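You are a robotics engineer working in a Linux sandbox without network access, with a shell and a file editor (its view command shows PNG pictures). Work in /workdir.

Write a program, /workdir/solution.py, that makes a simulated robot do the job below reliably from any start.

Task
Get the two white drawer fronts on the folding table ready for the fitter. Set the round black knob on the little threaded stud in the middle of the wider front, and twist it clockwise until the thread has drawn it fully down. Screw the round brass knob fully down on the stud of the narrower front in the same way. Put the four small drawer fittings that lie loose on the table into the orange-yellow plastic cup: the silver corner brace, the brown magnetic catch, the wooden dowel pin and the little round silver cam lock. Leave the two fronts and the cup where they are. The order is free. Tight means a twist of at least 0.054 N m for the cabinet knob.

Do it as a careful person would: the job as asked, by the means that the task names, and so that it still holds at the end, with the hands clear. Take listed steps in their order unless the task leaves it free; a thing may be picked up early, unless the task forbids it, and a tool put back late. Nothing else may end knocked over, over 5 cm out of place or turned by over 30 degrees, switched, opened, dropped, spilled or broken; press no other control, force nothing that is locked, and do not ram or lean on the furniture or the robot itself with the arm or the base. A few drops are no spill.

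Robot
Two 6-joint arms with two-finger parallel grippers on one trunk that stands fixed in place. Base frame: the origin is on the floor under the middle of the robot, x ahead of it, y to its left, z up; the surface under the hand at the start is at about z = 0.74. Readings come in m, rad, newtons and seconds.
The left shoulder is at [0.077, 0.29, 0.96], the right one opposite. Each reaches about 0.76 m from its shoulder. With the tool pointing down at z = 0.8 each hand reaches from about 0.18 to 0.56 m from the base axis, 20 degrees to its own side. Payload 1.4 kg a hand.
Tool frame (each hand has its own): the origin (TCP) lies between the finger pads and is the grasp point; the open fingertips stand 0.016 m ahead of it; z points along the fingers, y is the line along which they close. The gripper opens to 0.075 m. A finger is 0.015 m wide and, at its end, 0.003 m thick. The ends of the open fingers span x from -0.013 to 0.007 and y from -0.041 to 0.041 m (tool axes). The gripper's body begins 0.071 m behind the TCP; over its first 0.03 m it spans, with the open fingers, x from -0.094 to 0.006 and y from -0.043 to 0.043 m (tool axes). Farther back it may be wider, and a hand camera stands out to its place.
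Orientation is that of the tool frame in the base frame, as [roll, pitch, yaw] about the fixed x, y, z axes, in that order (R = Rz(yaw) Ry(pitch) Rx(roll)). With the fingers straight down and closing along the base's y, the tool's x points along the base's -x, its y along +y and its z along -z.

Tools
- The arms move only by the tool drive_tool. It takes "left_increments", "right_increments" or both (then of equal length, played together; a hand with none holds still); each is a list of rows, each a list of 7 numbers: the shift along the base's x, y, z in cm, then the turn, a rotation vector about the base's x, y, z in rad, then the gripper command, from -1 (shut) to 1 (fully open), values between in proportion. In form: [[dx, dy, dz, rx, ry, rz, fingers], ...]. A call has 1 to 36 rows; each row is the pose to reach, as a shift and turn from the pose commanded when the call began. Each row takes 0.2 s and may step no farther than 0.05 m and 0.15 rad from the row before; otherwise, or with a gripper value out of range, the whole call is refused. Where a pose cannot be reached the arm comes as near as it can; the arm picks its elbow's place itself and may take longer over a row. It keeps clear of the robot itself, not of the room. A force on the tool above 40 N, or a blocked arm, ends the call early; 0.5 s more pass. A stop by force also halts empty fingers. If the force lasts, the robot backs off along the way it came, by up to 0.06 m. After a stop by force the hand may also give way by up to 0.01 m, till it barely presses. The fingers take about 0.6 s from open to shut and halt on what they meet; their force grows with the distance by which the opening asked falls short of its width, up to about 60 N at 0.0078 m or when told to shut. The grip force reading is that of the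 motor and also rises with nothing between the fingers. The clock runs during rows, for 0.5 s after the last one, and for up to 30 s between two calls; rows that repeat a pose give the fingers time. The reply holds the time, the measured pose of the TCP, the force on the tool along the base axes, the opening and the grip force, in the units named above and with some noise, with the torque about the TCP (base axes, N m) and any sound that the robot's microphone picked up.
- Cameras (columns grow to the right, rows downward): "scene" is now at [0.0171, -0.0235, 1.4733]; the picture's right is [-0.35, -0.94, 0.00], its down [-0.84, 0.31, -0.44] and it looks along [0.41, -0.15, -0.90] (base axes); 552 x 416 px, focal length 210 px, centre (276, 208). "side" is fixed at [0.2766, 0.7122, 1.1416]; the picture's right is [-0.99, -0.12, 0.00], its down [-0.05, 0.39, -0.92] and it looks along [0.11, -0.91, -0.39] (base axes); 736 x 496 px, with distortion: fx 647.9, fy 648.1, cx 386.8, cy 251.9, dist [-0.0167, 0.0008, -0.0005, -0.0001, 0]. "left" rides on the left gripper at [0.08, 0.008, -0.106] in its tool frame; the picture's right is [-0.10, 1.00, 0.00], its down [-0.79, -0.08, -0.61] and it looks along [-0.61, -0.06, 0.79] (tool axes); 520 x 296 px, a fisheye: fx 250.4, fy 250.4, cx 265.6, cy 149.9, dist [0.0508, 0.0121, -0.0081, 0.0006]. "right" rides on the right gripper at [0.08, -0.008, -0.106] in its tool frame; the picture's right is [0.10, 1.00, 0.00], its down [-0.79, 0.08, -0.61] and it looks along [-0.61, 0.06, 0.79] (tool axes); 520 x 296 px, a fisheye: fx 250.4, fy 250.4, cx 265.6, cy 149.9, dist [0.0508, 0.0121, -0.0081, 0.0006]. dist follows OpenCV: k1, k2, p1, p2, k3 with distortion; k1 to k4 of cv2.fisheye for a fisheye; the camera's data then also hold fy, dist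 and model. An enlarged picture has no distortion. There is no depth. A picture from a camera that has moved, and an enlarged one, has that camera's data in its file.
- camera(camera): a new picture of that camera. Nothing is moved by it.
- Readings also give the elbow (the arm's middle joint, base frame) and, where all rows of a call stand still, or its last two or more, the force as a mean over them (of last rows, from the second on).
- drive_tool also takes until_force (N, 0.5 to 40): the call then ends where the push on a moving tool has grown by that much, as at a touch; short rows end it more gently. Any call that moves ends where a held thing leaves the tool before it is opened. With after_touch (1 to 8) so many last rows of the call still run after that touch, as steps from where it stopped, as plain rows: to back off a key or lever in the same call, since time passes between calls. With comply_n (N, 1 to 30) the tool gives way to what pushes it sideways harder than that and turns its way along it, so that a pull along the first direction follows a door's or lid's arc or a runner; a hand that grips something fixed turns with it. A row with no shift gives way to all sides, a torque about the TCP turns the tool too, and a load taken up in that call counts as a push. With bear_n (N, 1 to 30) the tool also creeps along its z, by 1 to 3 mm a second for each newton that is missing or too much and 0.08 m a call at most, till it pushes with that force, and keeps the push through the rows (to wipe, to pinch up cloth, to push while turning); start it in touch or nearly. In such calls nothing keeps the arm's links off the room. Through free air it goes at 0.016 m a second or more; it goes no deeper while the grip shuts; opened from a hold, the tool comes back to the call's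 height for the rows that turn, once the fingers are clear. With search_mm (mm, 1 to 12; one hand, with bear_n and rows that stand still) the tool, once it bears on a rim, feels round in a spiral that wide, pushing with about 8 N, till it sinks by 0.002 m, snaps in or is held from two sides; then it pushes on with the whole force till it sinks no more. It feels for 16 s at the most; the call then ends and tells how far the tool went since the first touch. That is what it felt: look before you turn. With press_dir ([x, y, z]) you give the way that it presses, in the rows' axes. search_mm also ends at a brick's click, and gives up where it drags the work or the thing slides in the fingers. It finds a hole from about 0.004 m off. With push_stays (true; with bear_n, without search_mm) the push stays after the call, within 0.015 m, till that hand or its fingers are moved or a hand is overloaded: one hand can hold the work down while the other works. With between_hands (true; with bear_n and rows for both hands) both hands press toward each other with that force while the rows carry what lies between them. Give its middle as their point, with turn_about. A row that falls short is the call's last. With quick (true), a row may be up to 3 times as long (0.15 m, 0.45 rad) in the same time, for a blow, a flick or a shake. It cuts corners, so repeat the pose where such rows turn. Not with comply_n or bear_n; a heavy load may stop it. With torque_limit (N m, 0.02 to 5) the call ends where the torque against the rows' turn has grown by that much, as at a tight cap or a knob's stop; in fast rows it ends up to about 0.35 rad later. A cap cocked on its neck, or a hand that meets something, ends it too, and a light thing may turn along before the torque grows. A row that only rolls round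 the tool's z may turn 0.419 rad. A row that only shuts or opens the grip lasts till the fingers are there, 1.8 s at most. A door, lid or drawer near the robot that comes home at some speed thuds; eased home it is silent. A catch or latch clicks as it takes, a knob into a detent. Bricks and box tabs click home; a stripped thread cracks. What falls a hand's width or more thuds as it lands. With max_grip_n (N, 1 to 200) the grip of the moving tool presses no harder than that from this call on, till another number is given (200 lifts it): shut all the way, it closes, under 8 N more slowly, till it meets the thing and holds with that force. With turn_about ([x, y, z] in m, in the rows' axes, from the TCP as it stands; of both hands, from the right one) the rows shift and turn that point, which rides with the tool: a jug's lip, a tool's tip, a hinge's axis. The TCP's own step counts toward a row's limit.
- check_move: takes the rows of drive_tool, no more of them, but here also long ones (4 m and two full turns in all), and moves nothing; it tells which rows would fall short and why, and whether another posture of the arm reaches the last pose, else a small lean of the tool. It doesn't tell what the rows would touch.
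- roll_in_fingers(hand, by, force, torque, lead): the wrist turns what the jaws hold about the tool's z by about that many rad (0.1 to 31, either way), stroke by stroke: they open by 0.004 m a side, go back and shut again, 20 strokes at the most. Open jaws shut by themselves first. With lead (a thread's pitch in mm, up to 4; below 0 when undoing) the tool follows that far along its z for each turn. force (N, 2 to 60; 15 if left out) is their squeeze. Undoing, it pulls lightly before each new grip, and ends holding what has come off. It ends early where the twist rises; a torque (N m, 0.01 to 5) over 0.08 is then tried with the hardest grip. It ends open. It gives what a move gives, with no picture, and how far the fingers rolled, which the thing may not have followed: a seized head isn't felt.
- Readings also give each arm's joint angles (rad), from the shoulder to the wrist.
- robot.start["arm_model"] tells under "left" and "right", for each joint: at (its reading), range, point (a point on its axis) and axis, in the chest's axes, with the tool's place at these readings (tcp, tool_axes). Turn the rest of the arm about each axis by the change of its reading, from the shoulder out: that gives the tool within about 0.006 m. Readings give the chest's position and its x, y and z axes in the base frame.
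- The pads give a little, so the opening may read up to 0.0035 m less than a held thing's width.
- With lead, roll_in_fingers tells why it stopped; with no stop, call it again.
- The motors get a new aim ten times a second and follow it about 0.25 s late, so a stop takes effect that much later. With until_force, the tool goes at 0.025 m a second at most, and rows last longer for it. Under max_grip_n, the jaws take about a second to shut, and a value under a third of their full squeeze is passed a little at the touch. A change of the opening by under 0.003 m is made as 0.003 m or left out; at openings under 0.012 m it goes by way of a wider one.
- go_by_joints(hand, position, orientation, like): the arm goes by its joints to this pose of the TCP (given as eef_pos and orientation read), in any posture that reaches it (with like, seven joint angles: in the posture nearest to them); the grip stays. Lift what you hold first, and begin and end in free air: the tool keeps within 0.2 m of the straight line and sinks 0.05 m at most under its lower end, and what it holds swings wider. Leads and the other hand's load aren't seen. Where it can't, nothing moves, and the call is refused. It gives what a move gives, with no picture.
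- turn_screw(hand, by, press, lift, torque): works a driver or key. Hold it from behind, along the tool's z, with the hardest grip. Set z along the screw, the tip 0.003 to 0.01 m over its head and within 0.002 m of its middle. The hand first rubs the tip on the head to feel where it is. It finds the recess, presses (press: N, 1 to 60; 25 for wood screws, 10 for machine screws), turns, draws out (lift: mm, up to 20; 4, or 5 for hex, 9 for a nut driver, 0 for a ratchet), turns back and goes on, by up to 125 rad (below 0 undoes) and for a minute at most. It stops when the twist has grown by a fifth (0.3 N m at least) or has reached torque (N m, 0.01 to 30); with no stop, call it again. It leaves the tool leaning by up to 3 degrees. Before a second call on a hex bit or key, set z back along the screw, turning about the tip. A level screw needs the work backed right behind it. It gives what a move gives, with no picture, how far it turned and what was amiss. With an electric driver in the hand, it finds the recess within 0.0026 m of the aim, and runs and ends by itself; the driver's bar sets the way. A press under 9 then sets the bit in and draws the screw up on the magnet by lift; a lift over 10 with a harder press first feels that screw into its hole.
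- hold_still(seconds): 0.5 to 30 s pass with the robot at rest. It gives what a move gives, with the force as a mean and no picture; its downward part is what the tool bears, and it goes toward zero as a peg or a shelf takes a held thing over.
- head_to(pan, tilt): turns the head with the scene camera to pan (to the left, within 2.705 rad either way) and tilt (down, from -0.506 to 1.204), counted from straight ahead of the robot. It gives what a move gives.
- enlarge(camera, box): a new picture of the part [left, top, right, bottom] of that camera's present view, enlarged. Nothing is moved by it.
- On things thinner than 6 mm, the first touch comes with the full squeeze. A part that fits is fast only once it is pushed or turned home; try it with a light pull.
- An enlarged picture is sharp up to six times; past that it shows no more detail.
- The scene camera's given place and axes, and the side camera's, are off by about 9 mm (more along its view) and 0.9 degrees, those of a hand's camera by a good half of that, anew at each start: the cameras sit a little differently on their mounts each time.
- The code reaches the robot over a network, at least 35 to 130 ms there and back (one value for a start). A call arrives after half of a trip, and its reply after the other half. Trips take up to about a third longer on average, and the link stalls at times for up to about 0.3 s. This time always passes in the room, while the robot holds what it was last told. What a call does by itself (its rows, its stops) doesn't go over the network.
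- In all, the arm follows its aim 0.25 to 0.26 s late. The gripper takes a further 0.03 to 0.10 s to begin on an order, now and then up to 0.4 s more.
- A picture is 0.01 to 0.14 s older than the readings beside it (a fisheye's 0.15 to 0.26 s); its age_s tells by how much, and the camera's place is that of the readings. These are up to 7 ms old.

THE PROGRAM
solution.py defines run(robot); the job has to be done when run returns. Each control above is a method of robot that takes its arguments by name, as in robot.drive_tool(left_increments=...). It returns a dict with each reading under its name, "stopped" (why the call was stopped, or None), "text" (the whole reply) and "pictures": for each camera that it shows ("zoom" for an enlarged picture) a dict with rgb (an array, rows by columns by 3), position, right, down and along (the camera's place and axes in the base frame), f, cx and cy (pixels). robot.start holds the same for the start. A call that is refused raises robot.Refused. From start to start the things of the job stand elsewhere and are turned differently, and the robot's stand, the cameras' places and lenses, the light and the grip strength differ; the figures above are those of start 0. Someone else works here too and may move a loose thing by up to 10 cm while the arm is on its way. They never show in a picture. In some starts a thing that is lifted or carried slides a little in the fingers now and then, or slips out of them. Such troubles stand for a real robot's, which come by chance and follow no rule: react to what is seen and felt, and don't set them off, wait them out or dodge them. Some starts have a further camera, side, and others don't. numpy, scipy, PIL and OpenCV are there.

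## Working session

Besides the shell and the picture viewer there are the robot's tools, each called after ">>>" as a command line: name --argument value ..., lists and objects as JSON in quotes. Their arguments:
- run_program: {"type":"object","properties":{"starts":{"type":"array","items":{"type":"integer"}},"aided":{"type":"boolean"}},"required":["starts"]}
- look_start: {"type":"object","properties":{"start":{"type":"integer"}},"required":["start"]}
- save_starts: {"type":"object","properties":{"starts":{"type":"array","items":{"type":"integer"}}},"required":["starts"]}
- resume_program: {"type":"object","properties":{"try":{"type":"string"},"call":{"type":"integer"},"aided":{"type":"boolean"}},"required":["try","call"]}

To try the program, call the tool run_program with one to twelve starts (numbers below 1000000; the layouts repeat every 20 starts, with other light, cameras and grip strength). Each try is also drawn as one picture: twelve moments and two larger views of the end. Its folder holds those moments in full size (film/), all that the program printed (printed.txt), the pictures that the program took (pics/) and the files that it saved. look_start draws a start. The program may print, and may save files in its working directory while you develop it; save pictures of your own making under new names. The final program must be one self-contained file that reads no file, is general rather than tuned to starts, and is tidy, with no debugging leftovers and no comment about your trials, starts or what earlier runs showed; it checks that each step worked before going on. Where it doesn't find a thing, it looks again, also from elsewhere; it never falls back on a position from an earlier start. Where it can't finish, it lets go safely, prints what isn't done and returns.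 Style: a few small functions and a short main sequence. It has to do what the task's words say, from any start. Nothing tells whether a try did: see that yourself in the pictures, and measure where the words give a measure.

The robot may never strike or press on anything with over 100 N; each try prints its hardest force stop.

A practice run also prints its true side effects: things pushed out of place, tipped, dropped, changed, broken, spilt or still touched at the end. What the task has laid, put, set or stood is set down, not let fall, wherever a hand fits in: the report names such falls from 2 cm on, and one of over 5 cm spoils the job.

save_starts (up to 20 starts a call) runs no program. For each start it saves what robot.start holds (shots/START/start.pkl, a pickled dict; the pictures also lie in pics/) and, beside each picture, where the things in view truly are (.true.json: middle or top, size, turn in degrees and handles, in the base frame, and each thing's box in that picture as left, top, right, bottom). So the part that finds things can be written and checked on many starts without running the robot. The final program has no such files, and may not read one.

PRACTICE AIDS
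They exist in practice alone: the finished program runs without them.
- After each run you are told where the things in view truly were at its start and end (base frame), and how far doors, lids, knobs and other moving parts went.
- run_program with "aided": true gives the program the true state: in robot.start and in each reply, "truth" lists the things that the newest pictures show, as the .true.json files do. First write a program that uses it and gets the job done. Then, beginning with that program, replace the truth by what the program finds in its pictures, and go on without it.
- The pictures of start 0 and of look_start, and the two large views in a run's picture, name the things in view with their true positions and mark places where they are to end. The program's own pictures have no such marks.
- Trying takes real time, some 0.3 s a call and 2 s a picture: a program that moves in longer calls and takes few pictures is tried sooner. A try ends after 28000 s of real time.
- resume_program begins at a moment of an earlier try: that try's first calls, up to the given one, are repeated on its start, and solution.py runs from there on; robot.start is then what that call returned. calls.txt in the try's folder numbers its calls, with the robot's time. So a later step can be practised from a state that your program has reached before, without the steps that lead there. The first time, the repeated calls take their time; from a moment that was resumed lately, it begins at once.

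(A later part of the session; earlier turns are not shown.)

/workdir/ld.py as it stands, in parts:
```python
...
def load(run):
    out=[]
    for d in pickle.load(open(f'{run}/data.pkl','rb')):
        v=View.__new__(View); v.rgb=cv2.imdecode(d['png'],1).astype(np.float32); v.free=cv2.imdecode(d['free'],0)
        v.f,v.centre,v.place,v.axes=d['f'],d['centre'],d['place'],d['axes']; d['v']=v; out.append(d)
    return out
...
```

```bash
cd /workdir; grep -B16 "TROUBLE dowel" runs/012_start61/dev.txt | grep -v "surprise\|learn" | cut -c1-230; echo; grep -B14 "TROUBLE cam lock" runs/012_start64/dev.txt | cut -c1-230; echo; grep -B22 "TROUBLE brass" runs/012_start64/dev.txt | cut -c1-230;
```

```text
  grasp left [581.9 152.5 757.1] z [19.6  0.4] y [-1.2 57.3  0. ] 35.5
   spot dowel 0.83 [2.8 2.9] -0.4
   spot dowel 0.76 [ 2.3 -1.4] -0.4
  down 1.0 4.4 # 43 t 90.5 tcp [587.4 153.9 761.5] z [19.5  0.2] j6 0.339 F [ 3.9 -1.5  3.9] T [ 0.08  0.03 -0.03] w 0.035 0.1
  touch 4.4 lean 20.0 off [-4.9  0.9 -0.1]
  down 1.0 0.6 # 46 t 94.8 tcp [580.2 155.8 762.1] z [19.4  0.7] j6 0.344 F [ 2.5 -0.5 -1.1] T [-0.04 -0.03 -0.03] w 0.035 0.2
  down 4.0 1.5 # 47 t 96.4 tcp [583.3 153.3 763. ] z [19.8  0.1] j6 0.339 F [-5.7  1.5  2. ] T [0.06 0.   0.03] w 0.035 0.0
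  gripped # 49 t 100.4 tcp [582.2 152.2 761.7] z [19.6 -0.3] j6 0.337 F [0.8 0.2 0.1] T [-0.04 -0.03  0.  ] w 0.0 9.8
TROUBLE dowel it is not in the fingers 49
--
  grasp right [587.  -82.1 756.9] z [28.5  2.8] y [-5.6 57.   0. ] 35.5
   spot dowel 0.5 [ 9.9 -4.2] -2.0
   spot dowel 0.46 [3.1 2.2] -0.8
  down 1.0 4.0 # 115 t 230.3 tcp [597.9 -83.4 760.8] z [28.1  2.8] j6 0.302 F [-4.2 -2.2  3.2] T [-0.07  0.02 -0.03] w 0.035 0.1
  touch 4.0 lean 30.0 off [-3.  -1.5 -0.1]
  gripped # 117 t 233.7 tcp [599.9 -82.9 760.7] z [28.3  3. ] j6 0.302 F [-8.4 -3.2  1.9] T [-0.03 -0.09 -0.01] w 0.0152 21.2
TROUBLE dowel it is not in the fingers 117

  in cup [-1.2 -1.  15.1] # 65 t 125.2 tcp [ 599.8 -112.6  786.1] z [25.1  8.9] j6 0.075 F [1.8 0.7 0.9] T [-0.07  0.09 -0.04] w 0.008 39.7
  in cup [-1.5 -0.9 10.3] # 66 t 126.4 tcp [ 599.5 -112.5  781.3] z [24.8  8.9] j6 0.075 F [-2.9 -0.7  0.6] T [-0.07  0.06 -0.03] w 0.008 39.8
  in cup [ 0.  -0.8  8.6] # 67 t 127.6 tcp [ 601.1 -112.4  779.6] z [25.2  8.9] j6 0.075 F [-1.2  0.3  1.6] T [-0.07  0.05 -0.05] w 0.008 39.6
  in cup [-0.2 -0.7  3.9] # 68 t 128.8 tcp [ 600.9 -112.3  774.9] z [25.1  8.9] j6 0.075 F [0.  1.1 2.2] T [-0.03  0.05 -0.01] w 0.008 39.7
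  in cup [-0.5 -0.8  0.4] # 69 t 130.0 tcp [ 600.5 -112.4  771.4] z [25.1  8.9] j6 0.075 F [-1.1 -0.6  0.9] T [-0.04  0.06 -0.06] w 0.008 39.7
   # 71 [('parts ', [0.61, -0.11, 0.77], 0.0, 0, 0.74), ('dowel ', [0.609, -0.11, 0.755], 20.0, 8, 0.748)]
== cam lock 74 424 136.1
  grasp right [569.   77.9 756.1] z [29.6 22. ] y [-34.2  46.    0. ] 41.0
   spot cam lock 0.67 [7.4 5.8] 0.0
   spot cam lock 0.57 [2.  1.2] 6.0
  down 1.0 4.2 # 87 t 157.3 tcp [578.   85.3 760.3] z [29.7 21.8] j6 0.084 F [-3.  -0.7  3.5] T [-0.06 -0.14 -0.09] w 0.041 0.0
  touch 4.2 lean 40.0 off [-6.1 -6.  -0.4]
  down 1.0 1.2 # 90 t 161.5 tcp [571.7  79.4 761.5] z [29.6 22.1] j6 0.086 F [ 7.1  6.2 -0.9] T [-0.07  0.    0.  ] w 0.041 0.0
  gripped # 92 t 165.4 tcp [572.9  77.3 764.1] z [29.9 21.7] j6 0.089 F [ 4.8  4.6 -0.1] T [-0.06  0.07  0.04] w 0.0 0.0
TROUBLE cam lock it is not in the fingers 92

   round brass knob [ 0.  -0.4 -0.5] [ 0.1 -0.5] 0.86
  gripped # 396 t 702.4 tcp [314.9 -14.7 770.1] z [-0.7 -0.1] j6 -0.096 F [-1.4  1.9  1.5] T [ 0.01 -0.04  0.03] w 0.0309 22.0
  swings [ 1.8 -1.8]
   surprise 0.7
   learn [-2.5 -1.6 -1.9] [-0.  -1.4  0. ] rest [-2.3 -1.5 -1.8] [-0.1 -1.4  0. ]
  stud [442.5  45.1 760.1] # 407 [('small ', [0.45, 0.04, 0.749], 90.0, 0, 0.74), ('cabine', [0.451, 0.04, 0.809], 121.0, 1, 0.794)]
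   spot stud 0.47 [-0.2 -1.2] 0.0
   spot brass knob 0.54 [-0.2  0.8] 0.0
   round brass knob [-0.4  0.4  0.7] [ 0.1 -0.2] 1.0
  in hand [-0.3  0.9 29.3] [ 0.2 -0.1] tcp [444.2  43.5 823.8]
   spot brass knob 0.52 [-0.2  0.8] 0.0
   round brass knob [-0.7  0.4  0.9] [ 0.1 -0.1] 1.0
  in hand [ 0.   0.9 29.1] [ 0.1 -0.1] tcp [439.7  45.4 798.4]
  over [-3.7  1.8  9.3] # 414 [('small ', [0.45, 0.04, 0.749], 90.0, 0, 0.74), ('cabine', [0.446, 0.042, 0.784], 120.0, 0, 0.769)]
   spot brass knob 0.54 [-1.2  1.3] 0.0
   round brass knob [-0.8 -0.7  0.9] [ 0.2 -0.1] 1.0
  in hand [-0.   0.9 29. ] [ 0.1 -0.2] tcp [444.4  41.9 804.7]
  over [ 1.7 -1.8 15.6] # 421 [('small ', [0.45, 0.04, 0.749], 90.0, 0, 0.74), ('cabine', [0.451, 0.038, 0.79], 120.0, 1, 0.775)]
   spot brass knob 0.53 [-0.2  0.8] 0.0
   round brass knob [-0.6  0.1  1. ] [ 0.  -0.1] 1.0
  in hand [-0.1  0.6 29. ] [ 0.1 -0. ] tcp [441.   44.  799.7]
  over [-2.   0.5 10.6] # 428 [('small ', [0.45, 0.04, 0.749], 90.0, 0, 0.74), ('cabine', [0.447, 0.04, 0.785], 120.0, 0, 0.771)]
TROUBLE brass knob the knob does not stay over the stud 428
```

```bash
cd /workdir; grep -v "surprise\|in cup\|fine\|round\|learn" runs/012_start64/dev.txt | sed -n 1,60p | cut -c1-200; echo; echo; grep -v "surprise\|in cup\|fine\|round\|learn" runs/012_start61/dev.txt | sed -n 1,75p | cut -c1-200
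```

```text
fronts [(0.91, 452.7, -251.9, 740.0, 90.0), (0.9, 445.0, 46.3, 740.0, 89.4)]
  found cup [(0.71, 604.0, -107.0, 740.0, 0.0), (0.7, 603.0, -108.0, 740.0, 0.0), (0.16, 279.0, 2.0, 740.0, 0.0)]
  found black knob [(0.82, 312.0, -196.0, 740.0, 0.0), (0.29, 569.0, -221.0, 740.0, 0.0), (0.28, 236.0, 204.0, 740.0, 0.0)]
  found brass knob [(0.81, 315.0, -16.0, 740.0, 0.0), (0.24, 613.0, -148.0, 740.0, 0.0), (0.23, 614.0, -148.0, 740.0, 0.0)]
  found catch [(0.71, 583.0, -228.0, 740.0, 4.0), (0.68, 593.0, -231.0, 740.0, 4.0), (0.67, 591.0, -231.0, 740.0, 2.4)]
  found brace [(0.69, 583.0, -298.0, 740.0, 0.0), (0.41, 227.0, 204.0, 740.0, 216.0), (0.41, 226.0, 204.0, 740.0, 220.0)]
  found dowel [(1.0, 574.0, 12.0, 740.0, 0.0), (0.35, 570.0, 288.0, 740.0, 86.8), (0.32, 601.0, -154.0, 740.0, 128.0)]
  found cam lock [(0.7, 575.0, 82.0, 740.0, 0.0), (0.32, 189.0, 165.0, 740.0, 62.0), (0.23, 378.0, -84.0, 740.0, 86.0)]
== dowel 8 105 7.4
mount right [ 6.6 -2.4  3.2]
  grasp right [568.   12.1 756.5] z [32.9  0. ] y [ 0.  57.3  0. ] 35.5
   spot dowel 0.79 [ 8.8 -3. ] 0.0
   spot dowel 0.78 [0.8 0.5] 0.0
  down 1.0 3.4 # 43 t 86.5 tcp [578.   10.8 760. ] z [32.8  0.1] j6 0.586 F [-7.5 -4.6  3.3] T [-0.04  0.   -0.01] w 0.035 0.2
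  touch 3.4 lean 35.0 off [-6.8 -1.8 -0.1]
  down 1.0 1.0 # 46 t 90.5 tcp [570.3   8.7 761. ] z [32.8 -0. ] j6 0.592 F [-0.6 -0.1 -1.9] T [ 0.05 -0.02  0.02] w 0.035 0.1
  gripped # 48 t 94.2 tcp [570.9   8.4 761. ] z [33.1 -0.1] j6 0.588 F [ 2.8  2.4 -0.6] T [ 0.03 -0.03  0.01] w 0.008 39.6
   spot cup 0.68 [ 6.  -0.9] 0.0
  release lean 28.0 low 8.0 cup [ 605.8 -109.9  743.3] [ 603.7 -106.7  740. ] room 9.2
   # 71 [('parts ', [0.61, -0.11, 0.77], 0.0, 0, 0.74), ('dowel ', [0.609, -0.11, 0.755], 20.0, 8, 0.748)]
== cam lock 74 424 136.1
  grasp right [569.   77.9 756.1] z [29.6 22. ] y [-34.2  46.    0. ] 41.0
   spot cam lock 0.67 [7.4 5.8] 0.0
   spot cam lock 0.57 [2.  1.2] 6.0
  down 1.0 4.2 # 87 t 157.3 tcp [578.   85.3 760.3] z [29.7 21.8] j6 0.084 F [-3.  -0.7  3.5] T [-0.06 -0.14 -0.09] w 0.041 0.0
  touch 4.2 lean 40.0 off [-6.1 -6.  -0.4]
  down 1.0 1.2 # 90 t 161.5 tcp [571.7  79.4 761.5] z [29.6 22.1] j6 0.086 F [ 7.1  6.2 -0.9] T [-0.07  0.    0.  ] w 0.041 0.0
  gripped # 92 t 165.4 tcp [572.9  77.3 764.1] z [29.9 21.7] j6 0.089 F [ 4.8  4.6 -0.1] T [-0.06  0.07  0.04] w 0.0 0.0
TROUBLE cam lock it is not in the fingers 92
fronts [(0.91, 452.7, -251.9, 740.0, 90.0), (0.9, 445.0, 46.3, 740.0, 89.4)]
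  found cup [(0.71, 604.0, -107.0, 740.0, 0.0), (0.7, 603.0, -108.0, 740.0, 0.0)]
  found black knob [(0.83, 312.0, -196.0, 740.0, 0.0), (0.29, 569.0, -221.0, 740.0, 0.0), (0.27, 231.0, -67.0, 740.0, 0.0)]
  found brass knob [(0.81, 314.0, -16.0, 740.0, 0.0), (0.24, 613.0, -148.0, 740.0, 0.0)]
  found catch [(0.72, 583.0, -228.0, 740.0, 4.0), (0.68, 591.0, -231.0, 740.0, 2.4), (0.68, 593.0, -231.0, 740.0, 4.0)]
  found brace [(0.69, 583.0, -298.0, 740.0, 0.0), (0.41, 227.0, 206.0, 740.0, 222.4), (0.41, 226.0, 204.0, 740.0, 220.0)]
  found dowel [(0.06, 570.0, 289.0, 740.0, 86.8), (-0.58, 600.0, -153.0, 740.0, 125.6)]
  found cam lock [(0.52, 645.0, 148.0, 740.0, 0.0), (0.31, 189.0, 165.0, 740.0, 60.0), (0.27, 246.0, -165.0, 740.0, 132.0)]
== cam lock 102 552 177.6
mount left [-8.  -2.7  4.1]
  grasp left [638.6 149.8 756.5] z [31.8 -8.3] y [14.4 55.5  0. ] 41.0
   spot cam lock 0.52 [4.3 2.3] 0.0
   spot cam lock 0.46 [ 0.5 -1. ] 0.0
  down 1.0 2.4 # 136 t 249.3 tcp [642.  152.  758.9] z [31.6 -8.2] j6 -0.077 F [-7.9  2.8  3.4] T [ 0.02 -0.1  -0.01] w 0.041 0.1
  touch 2.4 lean 35.0 off [-2.   0.  -0.1]
  gripped # 138 t 253.0 tcp [644.1 152.4 759.2] z [32. -8.] j6 -0.072 F [-5.3  0.   2.8] T [0.06 0.   0.07] w 0.0139 21.4
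   spot cup 0.51 [ 7.6 -8.7] 0.0
  release lean 56.0 low 34.0 cup [ 604.9 -109.5  744. ] [ 603.7 -106.7  740. ] room 8.7
   # 160 [('parts ', [0.61, -0.11, 0.77], 0.0, 0, 0.74), ('dowel ', [0.609, -0.11, 0.749], 20.0, 0, 0.744), ('cam lo', [0.618, -0.115, 0.779], -23.0, 20, 0.77)]
== catch 162 847 289.1
  grasp right [ 579.6 -228.4  757. ] z [14.8  1. ] y [-4.  57.2  0. ] 42.0
   spot catch 0.73 [ 3.1 -0.4] -1.2
   spot catch 0.7 [0.6 0.6] -0.0
  down 1.0 6.6 # 196 t 348.4 tcp [ 587.1 -227.8  763.6] z [15.5  1.2] j6 0.131 F [-7.8 -0.9  0.2] T [ 0.02  0.03 -0.08] w 0.0418 0.1
  touch 6.6 lean 15.0 off [-9.7 -1.  -0.2]
  down 1.0 1.5 # 199 t 353.0 tcp [ 578.8 -228.   765.1] z [15.2  1.1] j6 0.136 F [ 2.5 -0.3  1.5] T [0.02 0.08 0.07] w 0.0418 0.1
  gripped # 201 t 356.8 tcp [ 577.6 -228.7  763.9] z [14.9  0.8] j6 0.136 F [ 1.3 -0.2  0.2] T [ 0.    0.02 -0.04] w 0.0154 20.6
   spot cup 0.67 [3.4 3.5] 0.0
  release lean 28.0 low 8.0 cup [ 603.5 -105.5  744.5] [ 603.7 -106.7  740. ] room 8.0
   # 225 [('parts ', [0.61, -0.11, 0.77], 0.0, 0, 0.74), ('magnet', [0.615, -0.105, 0.765], 21.0, 13, 0.754), ('dowel ', [0.604, -0.101, 0.749], 19.0, 0, 0.744), ('cam lo', [0.629, -0.125, 0.75], -25.
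== brace 228 1149 398.1


fronts [(0.9, 452.3, -116.8, 740.0, 89.4), (0.9, 445.1, 178.8, 740.0, 89.4)]
  found cup [(0.77, 614.0, 32.0, 740.0, 0.0), (0.77, 615.0, 32.0, 740.0, 0.0), (0.23, 322.0, 150.0, 740.0, 0.0)]
  found black knob [(0.86, 322.0, -52.0, 740.0, 0.0), (0.28, 356.0, -227.0, 740.0, 0.0), (0.28, 356.0, -226.0, 740.0, 0.0)]
  found brass knob [(0.85, 325.0, 127.0, 740.0, 0.0), (0.25, 635.0, -5.0, 740.0, 0.0)]
  found catch [(0.77, 591.0, -87.0, 740.0, -2.4), (0.72, 603.0, -88.0, 740.0, 2.8), (0.6, 586.0, 155.0, 740.0, 0.0)]
  found brace [(0.68, 592.0, -157.0, 740.0, 0.0), (0.41, 591.0, 156.0, 740.0, 6.8), (0.38, 357.0, -223.0, 740.0, 88.0)]
  found dowel [(1.03, 586.0, 153.0, 740.0, 1.2), (0.36, 584.0, 401.0, 740.0, 96.0), (0.36, 617.0, 350.0, 740.0, 4.0)]
  found cam lock [(0.73, 587.0, 222.0, 740.0, 0.0), (0.41, 564.0, -154.0, 740.0, 94.0), (0.25, 564.0, -86.0, 740.0, 100.0)]
== dowel 8 107 5.4
mount left [-1.6 -3.9  2.2]
  grasp left [581.9 152.5 757.1] z [19.6  0.4] y [-1.2 57.3  0. ] 35.5
   spot dowel 0.83 [2.8 2.9] -0.4
   spot dowel 0.76 [ 2.3 -1.4] -0.4
  down 1.0 4.4 # 43 t 90.5 tcp [587.4 153.9 761.5] z [19.5  0.2] j6 0.339 F [ 3.9 -1.5  3.9] T [ 0.08  0.03 -0.03] w 0.035 0.1
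  touch 4.4 lean 20.0 off [-4.9  0.9 -0.1]
  down 1.0 0.6 # 46 t 94.8 tcp [580.2 155.8 762.1] z [19.4  0.7] j6 0.344 F [ 2.5 -0.5 -1.1] T [-0.04 -0.03 -0.03] w 0.035 0.2
  down 4.0 1.5 # 47 t 96.4 tcp [583.3 153.3 763. ] z [19.8  0.1] j6 0.339 F [-5.7  1.5  2. ] T [0.06 0.   0.03] w 0.035 0.0
  gripped # 49 t 100.4 tcp [582.2 152.2 761.7] z [19.6 -0.3] j6 0.337 F [0.8 0.2 0.1] T [-0.04 -0.03  0.  ] w 0.0 9.8
TROUBLE dowel it is not in the fingers 49
fronts [(0.89, 452.3, -116.8, 740.0, 89.4), (0.89, 445.1, 178.8, 740.0, 89.4)]
  found cup [(0.77, 614.0, 32.0, 740.0, 0.0), (0.76, 614.0, 32.0, 740.0, 0.0), (0.24, 322.0, 150.0, 740.0, 0.0)]
  found black knob [(0.85, 322.0, -52.0, 740.0, 0.0), (0.28, 356.0, -227.0, 740.0, 0.0), (0.28, 356.0, -227.0, 740.0, 0.0)]
  found brass knob [(0.85, 325.0, 127.0, 740.0, 0.0), (0.27, 639.0, -7.0, 740.0, 0.0), (0.27, 639.0, -7.0, 740.0, 0.0)]
  found catch [(0.74, 636.0, 160.0, 740.0, -1.2), (0.73, 603.0, -88.0, 740.0, 3.6), (0.73, 636.0, 160.0, 740.0, -1.2)]
  found brace [(0.71, 591.0, -158.0, 740.0, 0.0), (0.48, 568.0, -96.0, 740.0, 262.8), (0.4, 364.0, -229.0, 740.0, 80.0)]
  found dowel [(0.42, 586.0, 403.0, 740.0, 82.8), (0.36, 617.0, 350.0, 740.0, 4.0), (0.34, 616.0, 352.0, 740.0, -14.4)]
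  found cam lock [(0.74, 586.0, 222.0, 740.0, 0.0), (0.31, 564.0, -86.0, 740.0, 92.0), (0.21, 269.0, -220.0, 740.0, 6.0)]
  found dowel [(0.83, 593.0, -82.0, 740.0, 5.6), (0.78, 594.0, -82.0, 740.0, 7.6), (0.76, 592.0, -82.0, 740.0, 183.6)]
== dowel 81 496 171.5
mount right [-5.7  6.3  7.3]
  grasp right [587.  -82.1 756.9] z [28.5  2.8] y [-5.6 57.   0. ] 35.5
   spot dowel 0.5 [ 9.9 -4.2] -2.0
   spot dowel 0.46 [3.1 2.2] -0.8
  down 1.0 4.0 # 115 t 230.3 tcp [597.9 -83.4 760.8] z [28.1  2.8] j6 0.302 F [-4.2 -2.2  3.2] T [-0.07  0.02 -0.03] w 0.035 0.1
  touch 4.0 lean 30.0 off [-3.  -1.5 -0.1]
  gripped # 117 t 233.7 tcp [599.9 -82.9 760.7] z [28.3  3. ] j6 0.302 F [-8.4 -3.2  1.9] T [-0.03 -0.09 -0.01] w 0.0152 21.2
TROUBLE dowel it is not in the fingers 117
fronts [(0.87, 455.1, -116.6, 740.0, 89.4), (0.89, 447.1, 180.6, 740.0, 88.8)]
  found cup [(0.82, 612.0, 32.0, 740.0, 0.0), (0.82, 613.0, 34.0, 740.0, 0.0), (0.21, 321.0, 151.0, 740.0, 0.0)]
  found black knob [(0.84, 322.0, -52.0, 740.0, 0.0), (0.29, 358.0, -227.0, 740.0, 0.0), (0.28, 358.0, -227.0, 740.0, 0.0)]
  found brass knob [(0.86, 325.0, 128.0, 740.0, 0.0), (0.28, 637.0, -6.0, 740.0, 0.0), (0.27, 637.0, -6.0, 740.0, 0.0)]
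  found catch [(0.78, 636.0, 160.0, 740.0, -1.6), (0.78, 590.0, -83.0, 740.0, 9.2), (0.77, 636.0, 161.0, 740.0, -1.6)]
  found brace [(0.64, 591.0, -157.0, 740.0, 0.0), (0.42, 566.0, -186.0, 740.0, 261.6), (0.37, 232.0, 292.0, 740.0, 228.0)]
  found dowel [(0.38, 646.0, 350.0, 740.0, -4.0), (0.34, 650.0, 350.0, 740.0, -4.0), (0.31, 584.0, 433.0, 740.0, 100.4)]
  found cam lock [(0.78, 586.0, 223.0, 740.0, 0.0), (0.27, 213.0, 264.0, 740.0, 68.0), (0.26, 564.0, -84.0, 740.0, 100.0)]
  found dowel [(0.67, 595.0, -78.0, 740.0, 9.2), (0.67, 595.0, -78.0, 740.0, 9.2), (0.66, 595.0, -79.0, 740.0, 9.2)]
== cam lock 149 828 300.9
  grasp left [582.  223.8 757.1] z [19.4 -2.8] y [ 8.3 56.7  0. ] 41.0
   spot cam lock 0.7 [2.3 2.8] 0.0
   spot cam lock 0.68 [ 1.2 -0.8] 0.0
  down 1.0 4.0 # 162 t 324.3 tcp [586.2 224.8 761. ] z [19.3 -2.9] j6 0.047 F [ 0.5 -0.6  2. ] T [-0.02  0.05 -0.01] w 0.0428 0.1
  touch 4.0 lean 20.0 off [-4.5  2.  -0.2]
  down 1.0 -0.4 # 165 t 328.7 tcp [580.6 226.4 760.6] z [19.4 -2.8] j6 0.054 F [ 2.6 -0.4  1.4] T [-0.02 -0.04  0.01] w 0.0428 0.1
  down 4.0 -0.1 # 166 t 330.3 tcp [582.5 227.5 761. ] z [19.5 -3.1] j6 0.047 F [-6.8  0.5  1. ] T [0.04 0.03 0.02] w 0.0428 0.1
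  gripped # 168 t 334.1 tcp [585.1 227.6 762.2] z [20. -3.] j6 0.045 F [-0.8  0.   1.3] T [0.04 0.02 0.01] w 0.0138 27.4
   spot cup 0.55 [ 7.8 -2.5] 0.0
  release lean 36.0 low 12.0 cup [614.7  31.7 744.9] [612.5  32.5 740. ] room 7.9
   # 191 [('parts ', [0.61, 0.04, 0.77], 0.0, 0, 0.74), ('cam lo', [0.614, 0.026, 0.759], 0.0, 17, 0.75)]
== catch 194 1056 375.9
  grasp left [629.7 160.5 756.9] z [28.6 -0.8] y [ 1.6 57.3  0. ] 42.0
   spot catch 0.47 [11.   9.9] -3.2
   spot catch 0.36 [-1.2 -7.2] -1.6
TROUBLE catch the catch is not where it was 201
fronts [(0.87, 452.2, -116.2, 740.0, 90.0), (0.87, 447.7, 179.4, 740.0, 89.4)]
  found cup [(0.76, 615.0, 33.0, 740.0, 0.0), (0.74, 615.0, 32.0, 740.0, 0.0), (0.22, 323.0, 150.0, 740.0, 0.0)]
  found black knob [(0.85, 323.0, -52.0, 740.0, 0.0), (0.27, 242.0, -114.0, 740.0, 0.0), (0.27, 242.0, -113.0, 740.0, 0.0)]
  found brass knob [(0.85, 327.0, 127.0, 740.0, 0.0), (0.26, 641.0, -6.0, 740.0, 0.0)]
  found catch [(0.78, 591.0, -83.0, 740.0, 10.4), (0.64, 603.0, -84.0, 740.0, 10.8), (0.6, 637.0, 160.0, 740.0, -1.2)]
  found brace [(0.66, 593.0, -158.0, 740.0, -1.2), (0.4, 359.0, -223.0, 740.0, 80.0), (0.4, 488.0, 36.0, 740.0, 170.4)]
  found dowel [(0.91, 642.0, 163.0, 740.0, -2.4), (0.91, 642.0, 163.0, 740.0, -2.4), (0.91, 642.0, 163.0, 740.0, -2.8)]
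  found cam lock [(0.41, 565.0, -154.0, 740.0, 88.0), (0.4, 566.0, -154.0, 740.0, 86.0), (0.23, 274.0, 335.0, 740.0, 102.0)]
== catch 211 1147 395.0
  grasp right [585.3 -84.3 756.9] z [28.2  5.2] y [-10.3  56.4   0. ] 42.0
   spot catch 0.69 [ 5.6 -2.5] 6.4
   spot catch 0.68 [1.  2.3] 5.2
```

```bash
cd /workdir; grep -v "surprise\|fine\|round\|learn" runs/012_start73/dev.txt | grep -v "found \(black\|brass\|brace\|dowel\|cam\)" | sed -n 1,105p | cut -c1-190
```

```text
fronts [(0.84, 467.4, -179.2, 740.0, 89.4), (0.91, 458.6, 117.3, 740.0, 89.4)]
  found cup [(0.77, 623.0, -46.0, 740.0, 0.0), (0.76, 623.0, -46.0, 740.0, 0.0), (0.26, 329.0, 75.0, 740.0, 0.0)]
  found catch [(0.7, 604.0, -168.0, 740.0, 0.0), (0.63, 614.0, -170.0, 740.0, 1.2), (0.62, 614.0, -170.0, 740.0, 1.2)]
== dowel 7 92 4.0
mount left [ 1.1 -3.6  1.5]
  grasp left [587.2  73.  756.9] z [28.6  0. ] y [ 0.  57.3  0. ] 35.5
   spot dowel 0.8 [5.3 4.3] 0.0
   spot dowel 0.76 [ 2.1 -0.6] 1.2
  down 1.0 2.7 # 42 t 84.8 tcp [594.8  76.9 759.6] z [28.7 -0.2] j6 0.419 F [ 0.8 -1.7  3.5] T [-0.03  0.03  0.02] w 0.0351 0.0
  touch 2.7 lean 30.0 off [-4. -0.  0.]
  down 1.0 0.5 # 45 t 88.7 tcp [591.9  78.7 760.1] z [28.6  0.1] j6 0.422 F [ 1.1 -0.8 -1.3] T [-0.06 -0.05  0.  ] w 0.0351 0.1
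  down 4.0 0.0 # 46 t 90.2 tcp [590.5  76.3 759.6] z [28.7  0. ] j6 0.424 F [-1.6  1.4  1.7] T [-0.05  0.05 -0.02] w 0.0351 0.1
  gripped # 48 t 94.0 tcp [590.4  77.2 759.8] z [28.6  0.3] j6 0.424 F [0.1 0.5 2.1] T [-0.02  0.06 -0.06] w 0.0078 41.3
   spot cup 0.44 [ 60.2 -73.8] 0.0
  release lean 60.0 low 17.0 cup [ 671.8 -118.6  744.9] [622.9 -45.5 740. ] room 0.7
  in cup [-0.1  1.6 38.5] # 57 t 111.5 tcp [648.1 -97.3 818.7] z [ 41.  -27.8] j6 -0.834 F [-2.2  1.5  2.4] T [0.03 0.04 0.08] w 0.0078 41.4
  in cup [-0.2  1.5 32.3] # 58 t 112.6 tcp [648.1 -97.4 812.5] z [ 40.9 -27.8] j6 -0.834 F [-0.1 -1.4  1.1] T [0.07 0.06 0.04] w 0.0078 40.7
  in cup [ 0.3  1.1 30.9] # 59 t 113.8 tcp [648.6 -97.8 811.1] z [ 41.  -27.8] j6 -0.834 F [-5.3  3.5  2.5] T [0.06 0.07 0.05] w 0.0078 40.7
  in cup [ 1.3  0.3 30.9] # 60 t 115.0 tcp [649.5 -98.5 811.1] z [ 41.1 -28. ] j6 -0.834 F [-3.4  2.4  2. ] T [0.03 0.1  0.09] w 0.0078 40.7
  in cup [ 2.5 -0.  30.4] # 61 t 116.1 tcp [650.7 -98.9 810.7] z [ 41.4 -28.1] j6 -0.836 F [-4.1  2.9  2.6] T [0.05 0.04 0.07] w 0.0078 41.3
  in cup [ 5.1 -2.1 29.8] # 62 t 117.3 tcp [ 653.3 -101.   810.1] z [ 41.7 -28.3] j6 -0.838 F [-9.1  7.6  4.5] T [-0.01 -0.02  0.03] w 0.0078 41.0
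  in cup [ 6.3 -2.8 29.8] # 63 t 118.5 tcp [ 654.5 -101.7  810.1] z [ 41.9 -28.4] j6 -0.84 F [-6.   4.6  3.5] T [ 0.05  0.1  -0.01] w 0.0078 41.0
  in cup [ 6.5 -2.9 29.8] # 64 t 119.7 tcp [ 654.7 -101.7  810.1] z [ 41.9 -28.5] j6 -0.84 F [-1.7  0.4  3.4] T [0.07 0.11 0.01] w 0.0078 41.1
   # 66 [('parts ', [0.659, -0.134, 0.77], 0.0, 0, 0.74), ('dowel ', [0.646, -0.122, 0.798], -79.0, 47, 0.786)]
== cam lock 69 424 125.2
  grasp left [587.5 145.2 757. ] z [23.2 -6.8] y [16.1 55.   0. ] 41.0
   spot cam lock 0.73 [4.9 2.7] 0.0
   spot cam lock 0.71 [-0.2 -0.4] 0.0
  down 1.0 1.9 # 79 t 141.1 tcp [590.3 147.4 759. ] z [23.  -6.8] j6 0.042 F [-5.1  1.5  2.8] T [-0.06 -0.09 -0.04] w 0.041 0.1
  touch 1.9 lean 25.0 off [-0.2  0.7  0. ]
  gripped # 81 t 144.8 tcp [591.8 146.7 758.9] z [23.3 -7.1] j6 0.045 F [-2.6  0.4  2.3] T [ 0.09  0.08 -0.01] w 0.0137 23.2
   spot cup 0.37 [ 61.4 -78.1] 0.0
  release lean 56.0 low 12.0 cup [ 666.5 -116.8  745.7] [622.9 -45.5 740. ] room 1.0
  in cup [ 0.5  2.4 39.3] # 92 t 166.4 tcp [ 630.8 -101.7  815.3] z [ 39.1 -26.5] j6 -0.817 F [-4.8  3.   1.7] T [0.04 0.13 0.05] w 0.0137 23.4
  in cup [ 1.2  1.4 40. ] # 93 t 167.6 tcp [ 631.5 -102.6  816.1] z [ 39.3 -26.7] j6 -0.817 F [-0.2  0.1  2. ] T [-0.01  0.05  0.03] w 0.0137 23.8
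  in cup [ 1.8  1.3 37. ] # 94 t 168.8 tcp [ 632.  -102.8  813. ] z [ 39.4 -26.7] j6 -0.819 F [-2.1  1.2  2.5] T [0.05 0.08 0.03] w 0.0137 23.5
  in cup [ 3.1  0.4 37.2] # 95 t 169.9 tcp [ 633.3 -103.7  813.2] z [ 39.6 -26.9] j6 -0.819 F [-3.1  0.6  2.2] T [0.   0.03 0.04] w 0.0137 23.5
  in cup [ 4.4 -0.8 36.8] # 96 t 171.1 tcp [ 634.6 -104.9  812.9] z [ 39.8 -27.1] j6 -0.819 F [-2.9  2.4  2.4] T [0.04 0.1  0.01] w 0.0137 23.6
  in cup [ 6.3 -2.  37.4] # 97 t 172.2 tcp [ 636.5 -106.1  813.4] z [ 40.1 -27.4] j6 -0.822 F [ 0.7 -2.2  3.1] T [0.06 0.1  0.05] w 0.0137 23.3
  in cup [ 6.9 -2.6 36.7] # 98 t 173.4 tcp [ 637.1 -106.7  812.8] z [ 40.3 -27.5] j6 -0.822 F [-3.3  1.   4.4] T [0.07 0.12 0.03] w 0.0137 23.5
  in cup [ 9.3 -4.3 36.8] # 99 t 174.5 tcp [ 639.5 -108.4  812.8] z [ 40.7 -27.8] j6 -0.824 F [-5.4  4.   5.4] T [0.03 0.01 0.05] w 0.0137 23.3
   # 101 [('parts ', [0.654, -0.134, 0.77], 2.0, 0, 0.74), ('dowel ', [0.642, -0.121, 0.748], -65.0, 90, 0.744), ('cam lo', [0.629, -0.128, 0.801], -69.0, 46, 0.789)]
== catch 104 608 179.9
mount right [ 0.8 -1.6 -2.1]
  grasp right [ 598.6 -167.8  757. ] z [24.2  0. ] y [ 0.  57.3  0. ] 42.0
   spot catch 0.66 [ 2.2 -2.2] 1.2
   spot catch 0.7 [-0.5 -1.5] -4.0
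  down 1.0 5.8 # 139 t 238.4 tcp [ 601.2 -170.9  762.8] z [24.3  0. ] j6 0.222 F [-5.9 -1.5  4.9] T [-0.04  0.07 -0.02] w 0.0421 0.0
  touch 5.8 lean 25.0 off [-7.9 -1.  -0.7]
  down 1.0 0.6 # 142 t 242.4 tcp [ 593.7 -172.7  763.4] z [24.2  0. ] j6 0.222 F [-2.9 -0.5  2.6] T [ 0.04  0.06 -0.02] w 0.0421 0.1
  down 4.0 0.4 # 143 t 244.0 tcp [ 594.1 -171.   763.3] z [24.4  0.1] j6 0.223 F [0.8 0.9 2.5] T [0.05 0.07 0.04] w 0.0421 0.0
  gripped # 145 t 251.1 tcp [ 596.1 -169.8  764. ] z [24.8  0.2] j6 0.225 F [2.3 1.2 2.1] T [0.13 0.08 0.05] w 0.0199 22.2
   spot cup 0.09 [17.6 77.1] 0.0
TROUBLE catch the cup is not where it was 149
  down 1.0 6.4 # 153 t 266.6 tcp [ 597.4 -170.7  769.2] z [25.1  0.4] j6 0.223 F [1.6 0.7 2. ] T [ 0.04  0.13 -0.04] w 0.0191 22.5
fronts [(0.84, 463.5, -178.8, 740.0, 89.4), (0.92, 458.6, 117.3, 740.0, 89.4)]
  found cup [(0.83, 605.0, -117.0, 740.0, 0.0), (0.26, 329.0, 75.0, 740.0, 0.0)]
  found catch [(0.45, 608.0, -174.0, 740.0, 1.2), (0.4, 590.0, -167.0, 740.0, 142.8), (0.16, 585.0, 285.0, 740.0, 97.6)]
== catch 163 960 276.8
  grasp right [ 605.1 -173.1  763.3] z [11.4  0.2] y [56.1  1.2 11.4] 70.0
   spot catch 0.08 [-16.5 -29.4] 13.2
TROUBLE catch the catch is not where it was 186
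fronts [(0.83, 459.1, -178.0, 740.0, 90.0), (0.91, 454.0, 116.7, 740.0, 89.4)]
  found cup [(0.82, 602.0, -115.0, 740.0, 0.0), (0.8, 602.0, -115.0, 740.0, 0.0), (0.27, 327.0, 79.0, 740.0, 0.0)]
  found catch [(0.29, 599.0, 278.0, 740.0, -8.0), (0.22, 608.0, -174.0, 740.0, 0.0), (0.21, 608.0, -173.0, 740.0, 0.0)]
  found catch [(0.43, 591.0, -156.0, 740.0, 99.6), (0.43, 591.0, -157.0, 740.0, 102.8), (0.38, 582.0, -161.0, 740.0, 128.0)]
== brace 218 1280 403.2
  grasp right [ 585.7 -235.6  757.1] z [19.6  0.4] y [-1.2 57.3  0. ] 42.0
   spot brace 0.63 [ 1.8 -3.3] -0.0
   spot brace 0.6 [0.8 0.1] -1.2
  down 1.0 2.7 # 251 t 461.5 tcp [ 588.3 -238.6  759.8] z [19.5  0.6] j6 0.075 F [-1.8  0.2  3.1] T [-0.15  0.05 -0.03] w 0.0437 0.0
  touch 2.7 lean 20.0 off [-3.4 -0.4 -0.1]
  gripped # 253 t 465.2 tcp [ 588.4 -240.1  759.8] z [19.5  0.4] j6 0.075 F [-2.   0.3  3.5] T [-0.1   0.08 -0.03] w 0.0156 21.0
   spot cup 0.72 [4.3 0.4] 0.0
  release lean 24.0 low 12.0 cup [ 604.8 -115.5  742.3] [ 602.5 -115.4  740. ] room 8.2
  in cup [-0.1  0.5 44.6] # 262 t 483.8 tcp [ 595.2 -109.4  817. ] z [22.1  7.5] j6 0.284 F [0.5 0.1 0.5] T [-0.02  0.05 -0.06] w 0.0156 20.5
  in cup [-0.   0.5 40.8] # 263 t 484.9 tcp [ 595.2 -109.4  813.2] z [22.1  7.5] j6 0.284 F [-0.4  0.3  1.8] T [-0.02  0.05 -0.1 ] w 0.0156 21.1
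  in cup [ 1.   0.7 37.4] # 264 t 486.2 tcp [ 596.3 -109.2  809.8] z [22.1  7.7] j6 0.284 F [-0.9 -0.1  0.9] T [-0.03  0.06 -0.06] w 0.0156 20.9
  in cup [ 1.   0.9 32.9] # 265 t 487.3 tcp [ 596.2 -109.   805.2] z [22.1  7.7] j6 0.284 F [1.  0.6 1.6] T [-0.01  0.02 -0.05] w 0.0156 20.6
  in cup [ 1.6  0.9 29.1] # 266 t 488.5 tcp [ 596.9 -109.   801.4] z [22.2  7.7] j6 0.284 F [1.2 1.1 2. ] T [-0.03  0.06 -0.04] w 0.0156 21.0
  in cup [ 1.2  0.5 24.6] # 267 t 489.7 tcp [ 596.4 -109.3  796.9] z [22.1  7.7] j6 0.284 F [0.6 0.2 1.8] T [-0.05  0.04 -0.04] w 0.0156 20.8
  in cup [ 1.9  0.9 21.8] # 268 t 490.8 tcp [ 597.2 -108.9  794.1] z [22.2  7.6] j6 0.284 F [-0.4  1.   2.9] T [-0.01  0.04 -0.06] w 0.0156 20.5
  in cup [ 0.8  0.4 16.6] # 269 t 492.0 tcp [ 596.  -109.4  788.9] z [22.1  7.5] j6 0.284 F [-0.8  0.9  1.2] T [ 0.02  0.07 -0.06] w 0.0156 20.4
  in cup [ 1.4  0.6 13.1] # 270 t 493.1 tcp [ 596.7 -109.3  785.4] z [22.2  7.7] j6 0.284 F [1.  1.  1.7] T [-0.03  0.02 -0.04] w 0.0156 21.0
  in cup [1.  0.2 8.2] # 271 t 494.3 tcp [ 596.2 -109.7  780.5] z [22.   7.5] j6 0.284 F [4.1 1.7 0.8] T [-0.01  0.1  -0.07] w 0.0156 20.6
  in cup [1.7 0.7 5.9] # 272 t 495.4 tcp [ 597.  -109.2  778.2] z [22.2  7.6] j6 0.283 F [-5.  -1.5  2.4] T [-0.02  0.06 -0.08] w 0.0156 21.0
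  in cup [1.6 1.1 2.3] # 273 t 496.6 tcp [ 596.9 -108.7  774.7] z [22.3  7.6] j6 0.284 F [-0.3  0.2  2.4] T [-0.05  0.09 -0.04] w 0.0156 20.9
  in cup [3.6 1.4 1.9] # 274 t 497.7 tcp [ 598.8 -108.5  774.2] z [22.5  7.8] j6 0.284 F [-1.6  0.7  2. ] T [-0.02  0.06  0.  ] w 0.0156 21.0
   # 276 [('corner', [0.601, -0.119, 0.761], 3.0, 8, 0.753), ('parts ', [0.592, -0.131, 0.77], 27.0, 0, 0.74), ('dowel ', [0.581, -0.124, 0.748], -46.0, 90, 0.744)]
== black knob 279 1588 503.6
  grasp right [ 331.2 -134.9  770. ] z [0. 0.] y [-29.8  48.9   0. ] 60.0
   spot black knob 0.83 [-0.8  0.1] 0.0
   spot black knob 0.8 [-0.8  0.1] 0.0
   spot black knob 0.8 [ 0.4 -1.7] 0.0
  gripped # 299 t 535.6 tcp [ 329.6 -136.6  766.8] z [-0.4  0. ] j6 -0.007 F [-0.6 -0.5  0.3] T [-0.11 -0.05  0.01] w 0.0308 23.0
  swings [ 1.8 -1.8]
  stud [ 469.  -195.5  758.9] # 310 [('deep d', [0.46, -0.21, 0.749], 90.0, 0, 0.74), ('cabine', [0.46, -0.208, 0.81], 86.0, 0, 0.795)]
   spot stud 0.48 [0.  0.3] 0.0
   spot black knob 0.54 [-1.4  2.2] 0.0
  in hand [-2.6  0.3 27.9] [ 0.1 -0.1] tcp [ 470.7 -195.4  822.9]
   spot black knob 0.54 [-2.9  3.5] 0.0
  in hand [-2.8  0.5 28.3] [ 0.1 -0.1] tcp [ 470.1 -197.8  799. ]
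  over [-0.6 -0.4 11.7] # 317 [('deep d', [0.46, -0.21, 0.749], 90.0, 0, 0.74), ('cabine', [0.46, -0.21, 0.786], 86.0, 0, 0.771)]
  down 1.0 0.4 # 318 t 566.8 tcp [ 469.6 -197.9  795.2] z [-0.1 -0.3] j6 -1.716 F [0.3 0.3 2.6] T [-0.04  0.15 -0.07] w 0.0308 23.4
  down 4.0 -0.1 # 319 t 568.4 tcp [ 469.6 -198.   794.7] z [-0.1 -0.2] j6 -1.714 F [-3.   0.   3.5] T [-0.07  0.06 -0.01] w 0.0308 22.9
```

View /workdir/runs/012_start73/film.png

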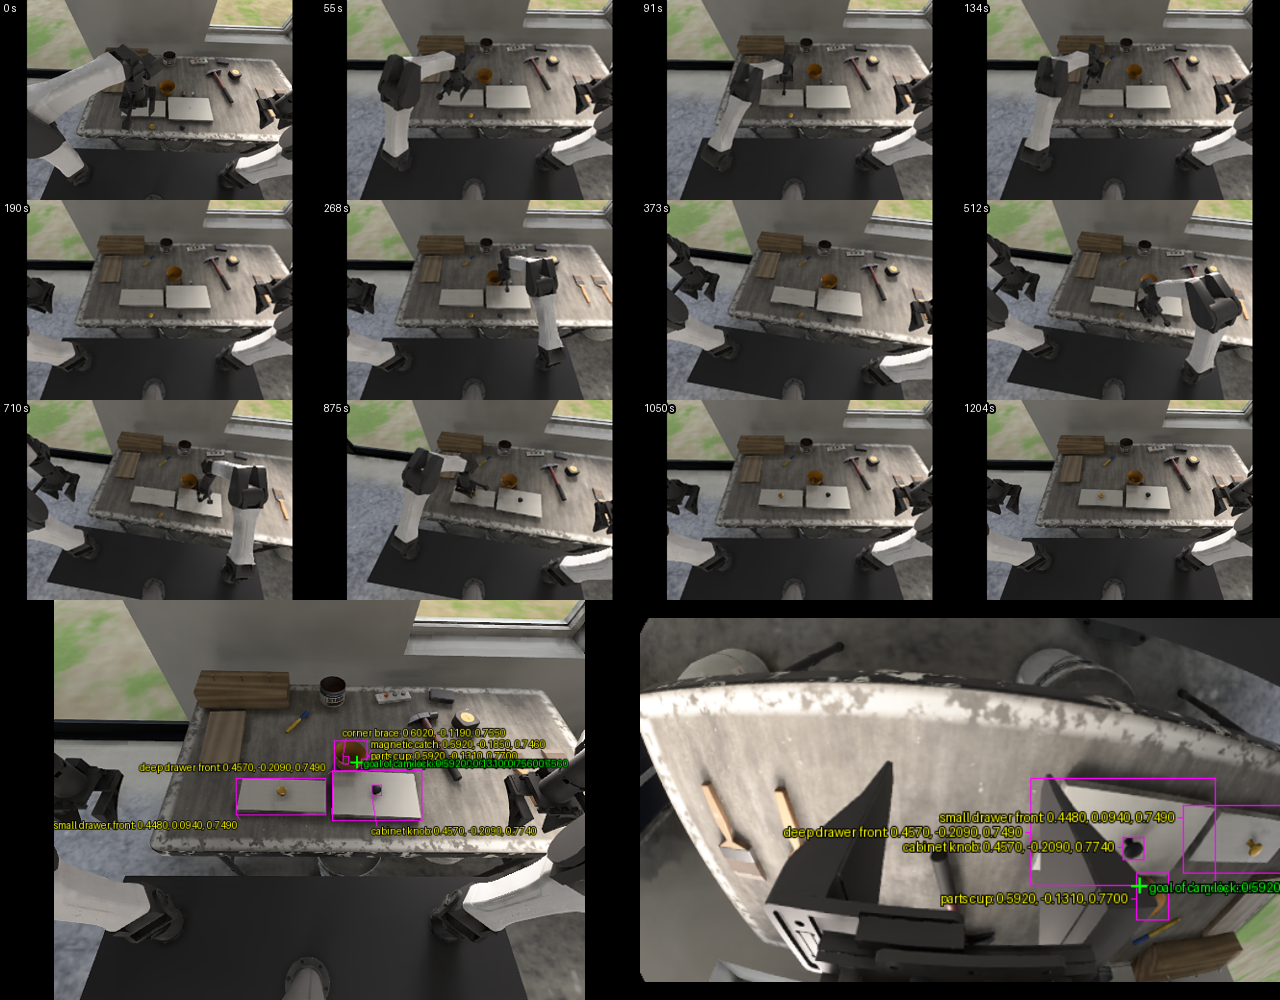

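```bash
cd /workdir; cat src/dev_knob2.py | head -30; cat src/dev_data.py | head -40; python3 - <<'E'
import pickle
D=pickle.load(open('runs/012_start64/data.pkl','rb'))
for d in D:
    if d['tag'] in('touch','cam lock'):
        print(d['tag'],d['meta']['n'],[(t['name'],t['centre']) for t in d['truth'] if 'cam' in t['name']])
for t in D[0]['truth']: print(t)
E
```

```text
STICK=np.array([0.0015,0.008,0,0.008,0.006,0.004,0.004])
def sweep(arm,tcp,swings,**opt):
    q=arm.read('joint angles'); rows=[]
    for s in swings:
        q1=arm.angles_for(tcp,arm.facing(tcp,s)); arm.lead=np.clip(arm.lead+3*(q1-q),-STICK,STICK) if 0 else np.where(abs(q1-q)>0.001,np.sign(q1-q)*STICK,arm.lead); q=q1
        p,R,_=arm.kinematics(q+arm.lead); rows.append(np.append(p-arm.aim[0],turn_vector(R@arm.aim[1].T)))
    arm.aim=p,R
    return arm.drive(rows,**opt)
def run(robot):
    robot=Spy(robot); arm=Arm(robot,'right'); arm.mount=np.array([0.004616278990724981, 0.0017160990860269614, -0.005308505019504997]); arm.errors=np.array([-0.014846565118431757, -0.004943464543139684, 0.0, 0.014923507222506118, 0.047509730349778734, -0.004953012865317771, 0.0027951368814344763, 0.011301987771408246, 0.0038133208157148444, 0.0024517709484521257, -0.0019194932275848724, -0.0012428049265425548, -0.0008551621508216728, -0.0015512101038183117, 0.002340625928463774, -0.00016230832303878252])
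    m=np.array([0.41,-0.16,FACE]); t0=time.time()
    arm.drive([np.array([0,0,0.008,0,0,0])]*2); state(arm,'relax')
    arm.grip(0.05); tcp=m+0.036*UP; arm.settle(tcp,arm.facing(m)); arm.lead=-np.sign(np.linalg.pinv(arm.kinematics(arm.read('joint angles'))[2])[:,2])*STICK
    arm.aim=arm.kinematics(arm.read('joint angles')+arm.lead)[:2]
    now=0
    for i in range(24):
        sweep(arm,tcp,np.linspace(now,1.8,30)[1:]); state(arm,'back')
        arm.grip(0,max_grip_n=15)
        sweep(arm,tcp,np.linspace(1.8,-1.8,30)[1:]); now=-1.8; state(arm,'turn')
        arm.grip(0.05); arm.look(NEAR_BOX); tell(robot,m)
        k=[t for t in robot.seen if 'knob' in t['name'] and t['centre'][2]>0.765][0]
        tcp=at_height(k['centre'],k['foot_top_z'][0]+0.029)
        if abs(robot.truth['deep drawer front']['yaw']-90)>20: break
    log(time.time()-t0)
def calibrate(arm, front):
    m=at_height(front.place,FACE); near=m+0.12*(arm.foot-m)*[1,1,0]
    arm.travel(near+0.16*UP,arm.facing(m,0,0.25))
    arm.learn_errors(front)
    A=turn((np.round((arm.bearing(m)-front.yaw-np.pi/2)/np.pi)*np.pi+front.yaw+np.pi/2)*UP)@DOWN
    arm.move(m-A@[-0.04,0,0.055],A); arm.learn_mount(); log('mount',arm.side,mm(arm.mount)); keep('tips',arm.look(NEAR_BOX),arm.robot,pose=arm.pose(),mount=arm.mount,side=arm.side)
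    arm.errors[:]=0; arm.doubt=Arm(arm.robot,arm.side).doubt
    for p,sw,lean in ((near+0.11*UP,0.8,0),(near+0.11*UP,-0.8,0),(near+0.16*UP,0,0.45),(near+0.09*UP,0,0)):
        arm.travel(p,arm.facing(m,sw,lean)); p0,R0=arm.pose(); v=arm.learn_errors(front); p1,R1=arm.pose(); log('learn',mm(p1-p0),dg(turn_vector(R1@R0.T)),'miss',mm(p0-p)); keep('calib',v,arm.robot)
def run(robot):
    robot=Spy(robot); W=true_things(robot); t0=time.time()
    arms=[Arm(robot,'left'),Arm(robot,'right')]
    for a in arms: a.park()
    robot.head_to(pan=0,tilt=1.05)
    for box in ([138,104,414,312],[150,125,290,231],[265,125,405,231],[150,205,290,311],[265,205,405,311]):
        keep('scene',View(robot.enlarge(camera='scene',box=box)['pictures']['zoom']),robot,W={n:(t.place,t.yaw) for n,t in W.items()})
    try:
      for arm,fn,names in ((arms[0],'narrow front',('dowel','cam lock','brass knob')),(arms[1],'wide front',('catch','brace','black knob'))):
        calibrate(arm,W[fn])
        for n in names:
            if 'knob' in n: tcp=W[n].place+0.005*UP; A=arm.facing(tcp); arm.grip(0.075)
            else: _,tcp,A=plan_grasp([arm],W[n],[t for k,t in W.items() if k!=n]); log(n,'lean',dg(np.arccos(-A[2,2])))
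            arm.rise(); arm.travel(tcp+HOVER*UP,A); keep(n,arm.look([156,0,376,200]),robot,pose=arm.pose())
            if n in ('cam lock','brace'):
                c=W['cup'].place; p=at_height(c+0.06*unit(arm.foot-c),CRUISE+0.02)
                _,p,A=first_in_reach([(l,arm,p,arm.facing(c,0,l)) for l in np.arange(0,0.9,0.1)],(0,)); arm.rise(); arm.travel(p,A); keep('cup',arm.look(),robot,pose=arm.pose())
        arm.settle(W[n].place+0.04*UP,A); keep(n,arm.look(NEAR_BOX),robot,pose=arm.pose())
        if 'side' in robot.start['pictures'] and arm.side=='left':
            u=View(robot.start['pictures']['side']).pixels(W[n].place+0.015*UP); arm.rise(); keep('side',View(robot.enlarge(camera='side',box=[int(u[0]-61),int(u[1]-41),int(u[0]+61),int(u[1]+41)])['pictures']['zoom']),robot)
        arm.park()
    except Exception:
        import traceback; log(traceback.format_exc()); print('EXC')
    dump(); log('real',time.time()-t0)
touch 37 [('cam lock', [0.58, 0.08, 0.746])]
cam lock 78 [('cam lock', [0.58, 0.08, 0.746])]
cam lock 81 [('cam lock', [0.58, 0.08, 0.746])]
touch 81 [('cam lock', [0.65, 0.147, 0.746])]
cam lock 128 [('cam lock', [0.65, 0.147, 0.746])]
cam lock 131 [('cam lock', [0.65, 0.147, 0.746])]
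touch 131 [('cam lock', [0.65, 0.147, 0.746])]
touch 190 [('cam lock', [0.629, -0.125, 0.75])]
touch 235 [('cam lock', [0.629, -0.125, 0.75])]
{'name': 'deep drawer front', 'centre': [0.46, -0.26, 0.749], 'size': [0.28, 0.17, 0.019], 'yaw': 90.0, 'tilt': 0, 'foot_top_z': [0.74, 0.759]}
{'name': 'small drawer front', 'centre': [0.45, 0.04, 0.749], 'size': [0.28, 0.12, 0.019], 'yaw': 90.0, 'tilt': 0, 'foot_top_z': [0.74, 0.759]}
{'name': 'corner brace', 'centre': [0.59, -0.3, 0.746], 'size': [0.04, 0.016, 0.012], 'yaw': 0.0, 'tilt': 0, 'foot_top_z': [0.74, 0.752]}
{'name': 'parts cup', 'centre': [0.61, -0.11, 0.77], 'size': [0.11, 0.107, 0.061], 'yaw': 0.0, 'tilt': 0, 'foot_top_z': [0.74, 0.801]}
{'name': 'magnetic catch', 'centre': [0.59, -0.23, 0.746], 'size': [0.044, 0.016, 0.013], 'yaw': 0.0, 'tilt': 0, 'foot_top_z': [0.74, 0.753]}
{'name': 'dowel pin', 'centre': [0.58, 0.01, 0.745], 'size': [0.04, 0.009, 0.01], 'yaw': 0.0, 'tilt': 0, 'foot_top_z': [0.74, 0.75]}
{'name': 'cam lock', 'centre': [0.58, 0.08, 0.746], 'size': [0.015, 0.015, 0.012], 'yaw': 0.0, 'tilt': 0, 'foot_top_z': [0.74, 0.752]}
{'name': 'cabinet knob', 'centre': [0.32, -0.2, 0.754], 'size': [0.032, 0.032, 0.029], 'yaw': 0.0, 'tilt': 0, 'foot_top_z': [0.74, 0.769]}
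```

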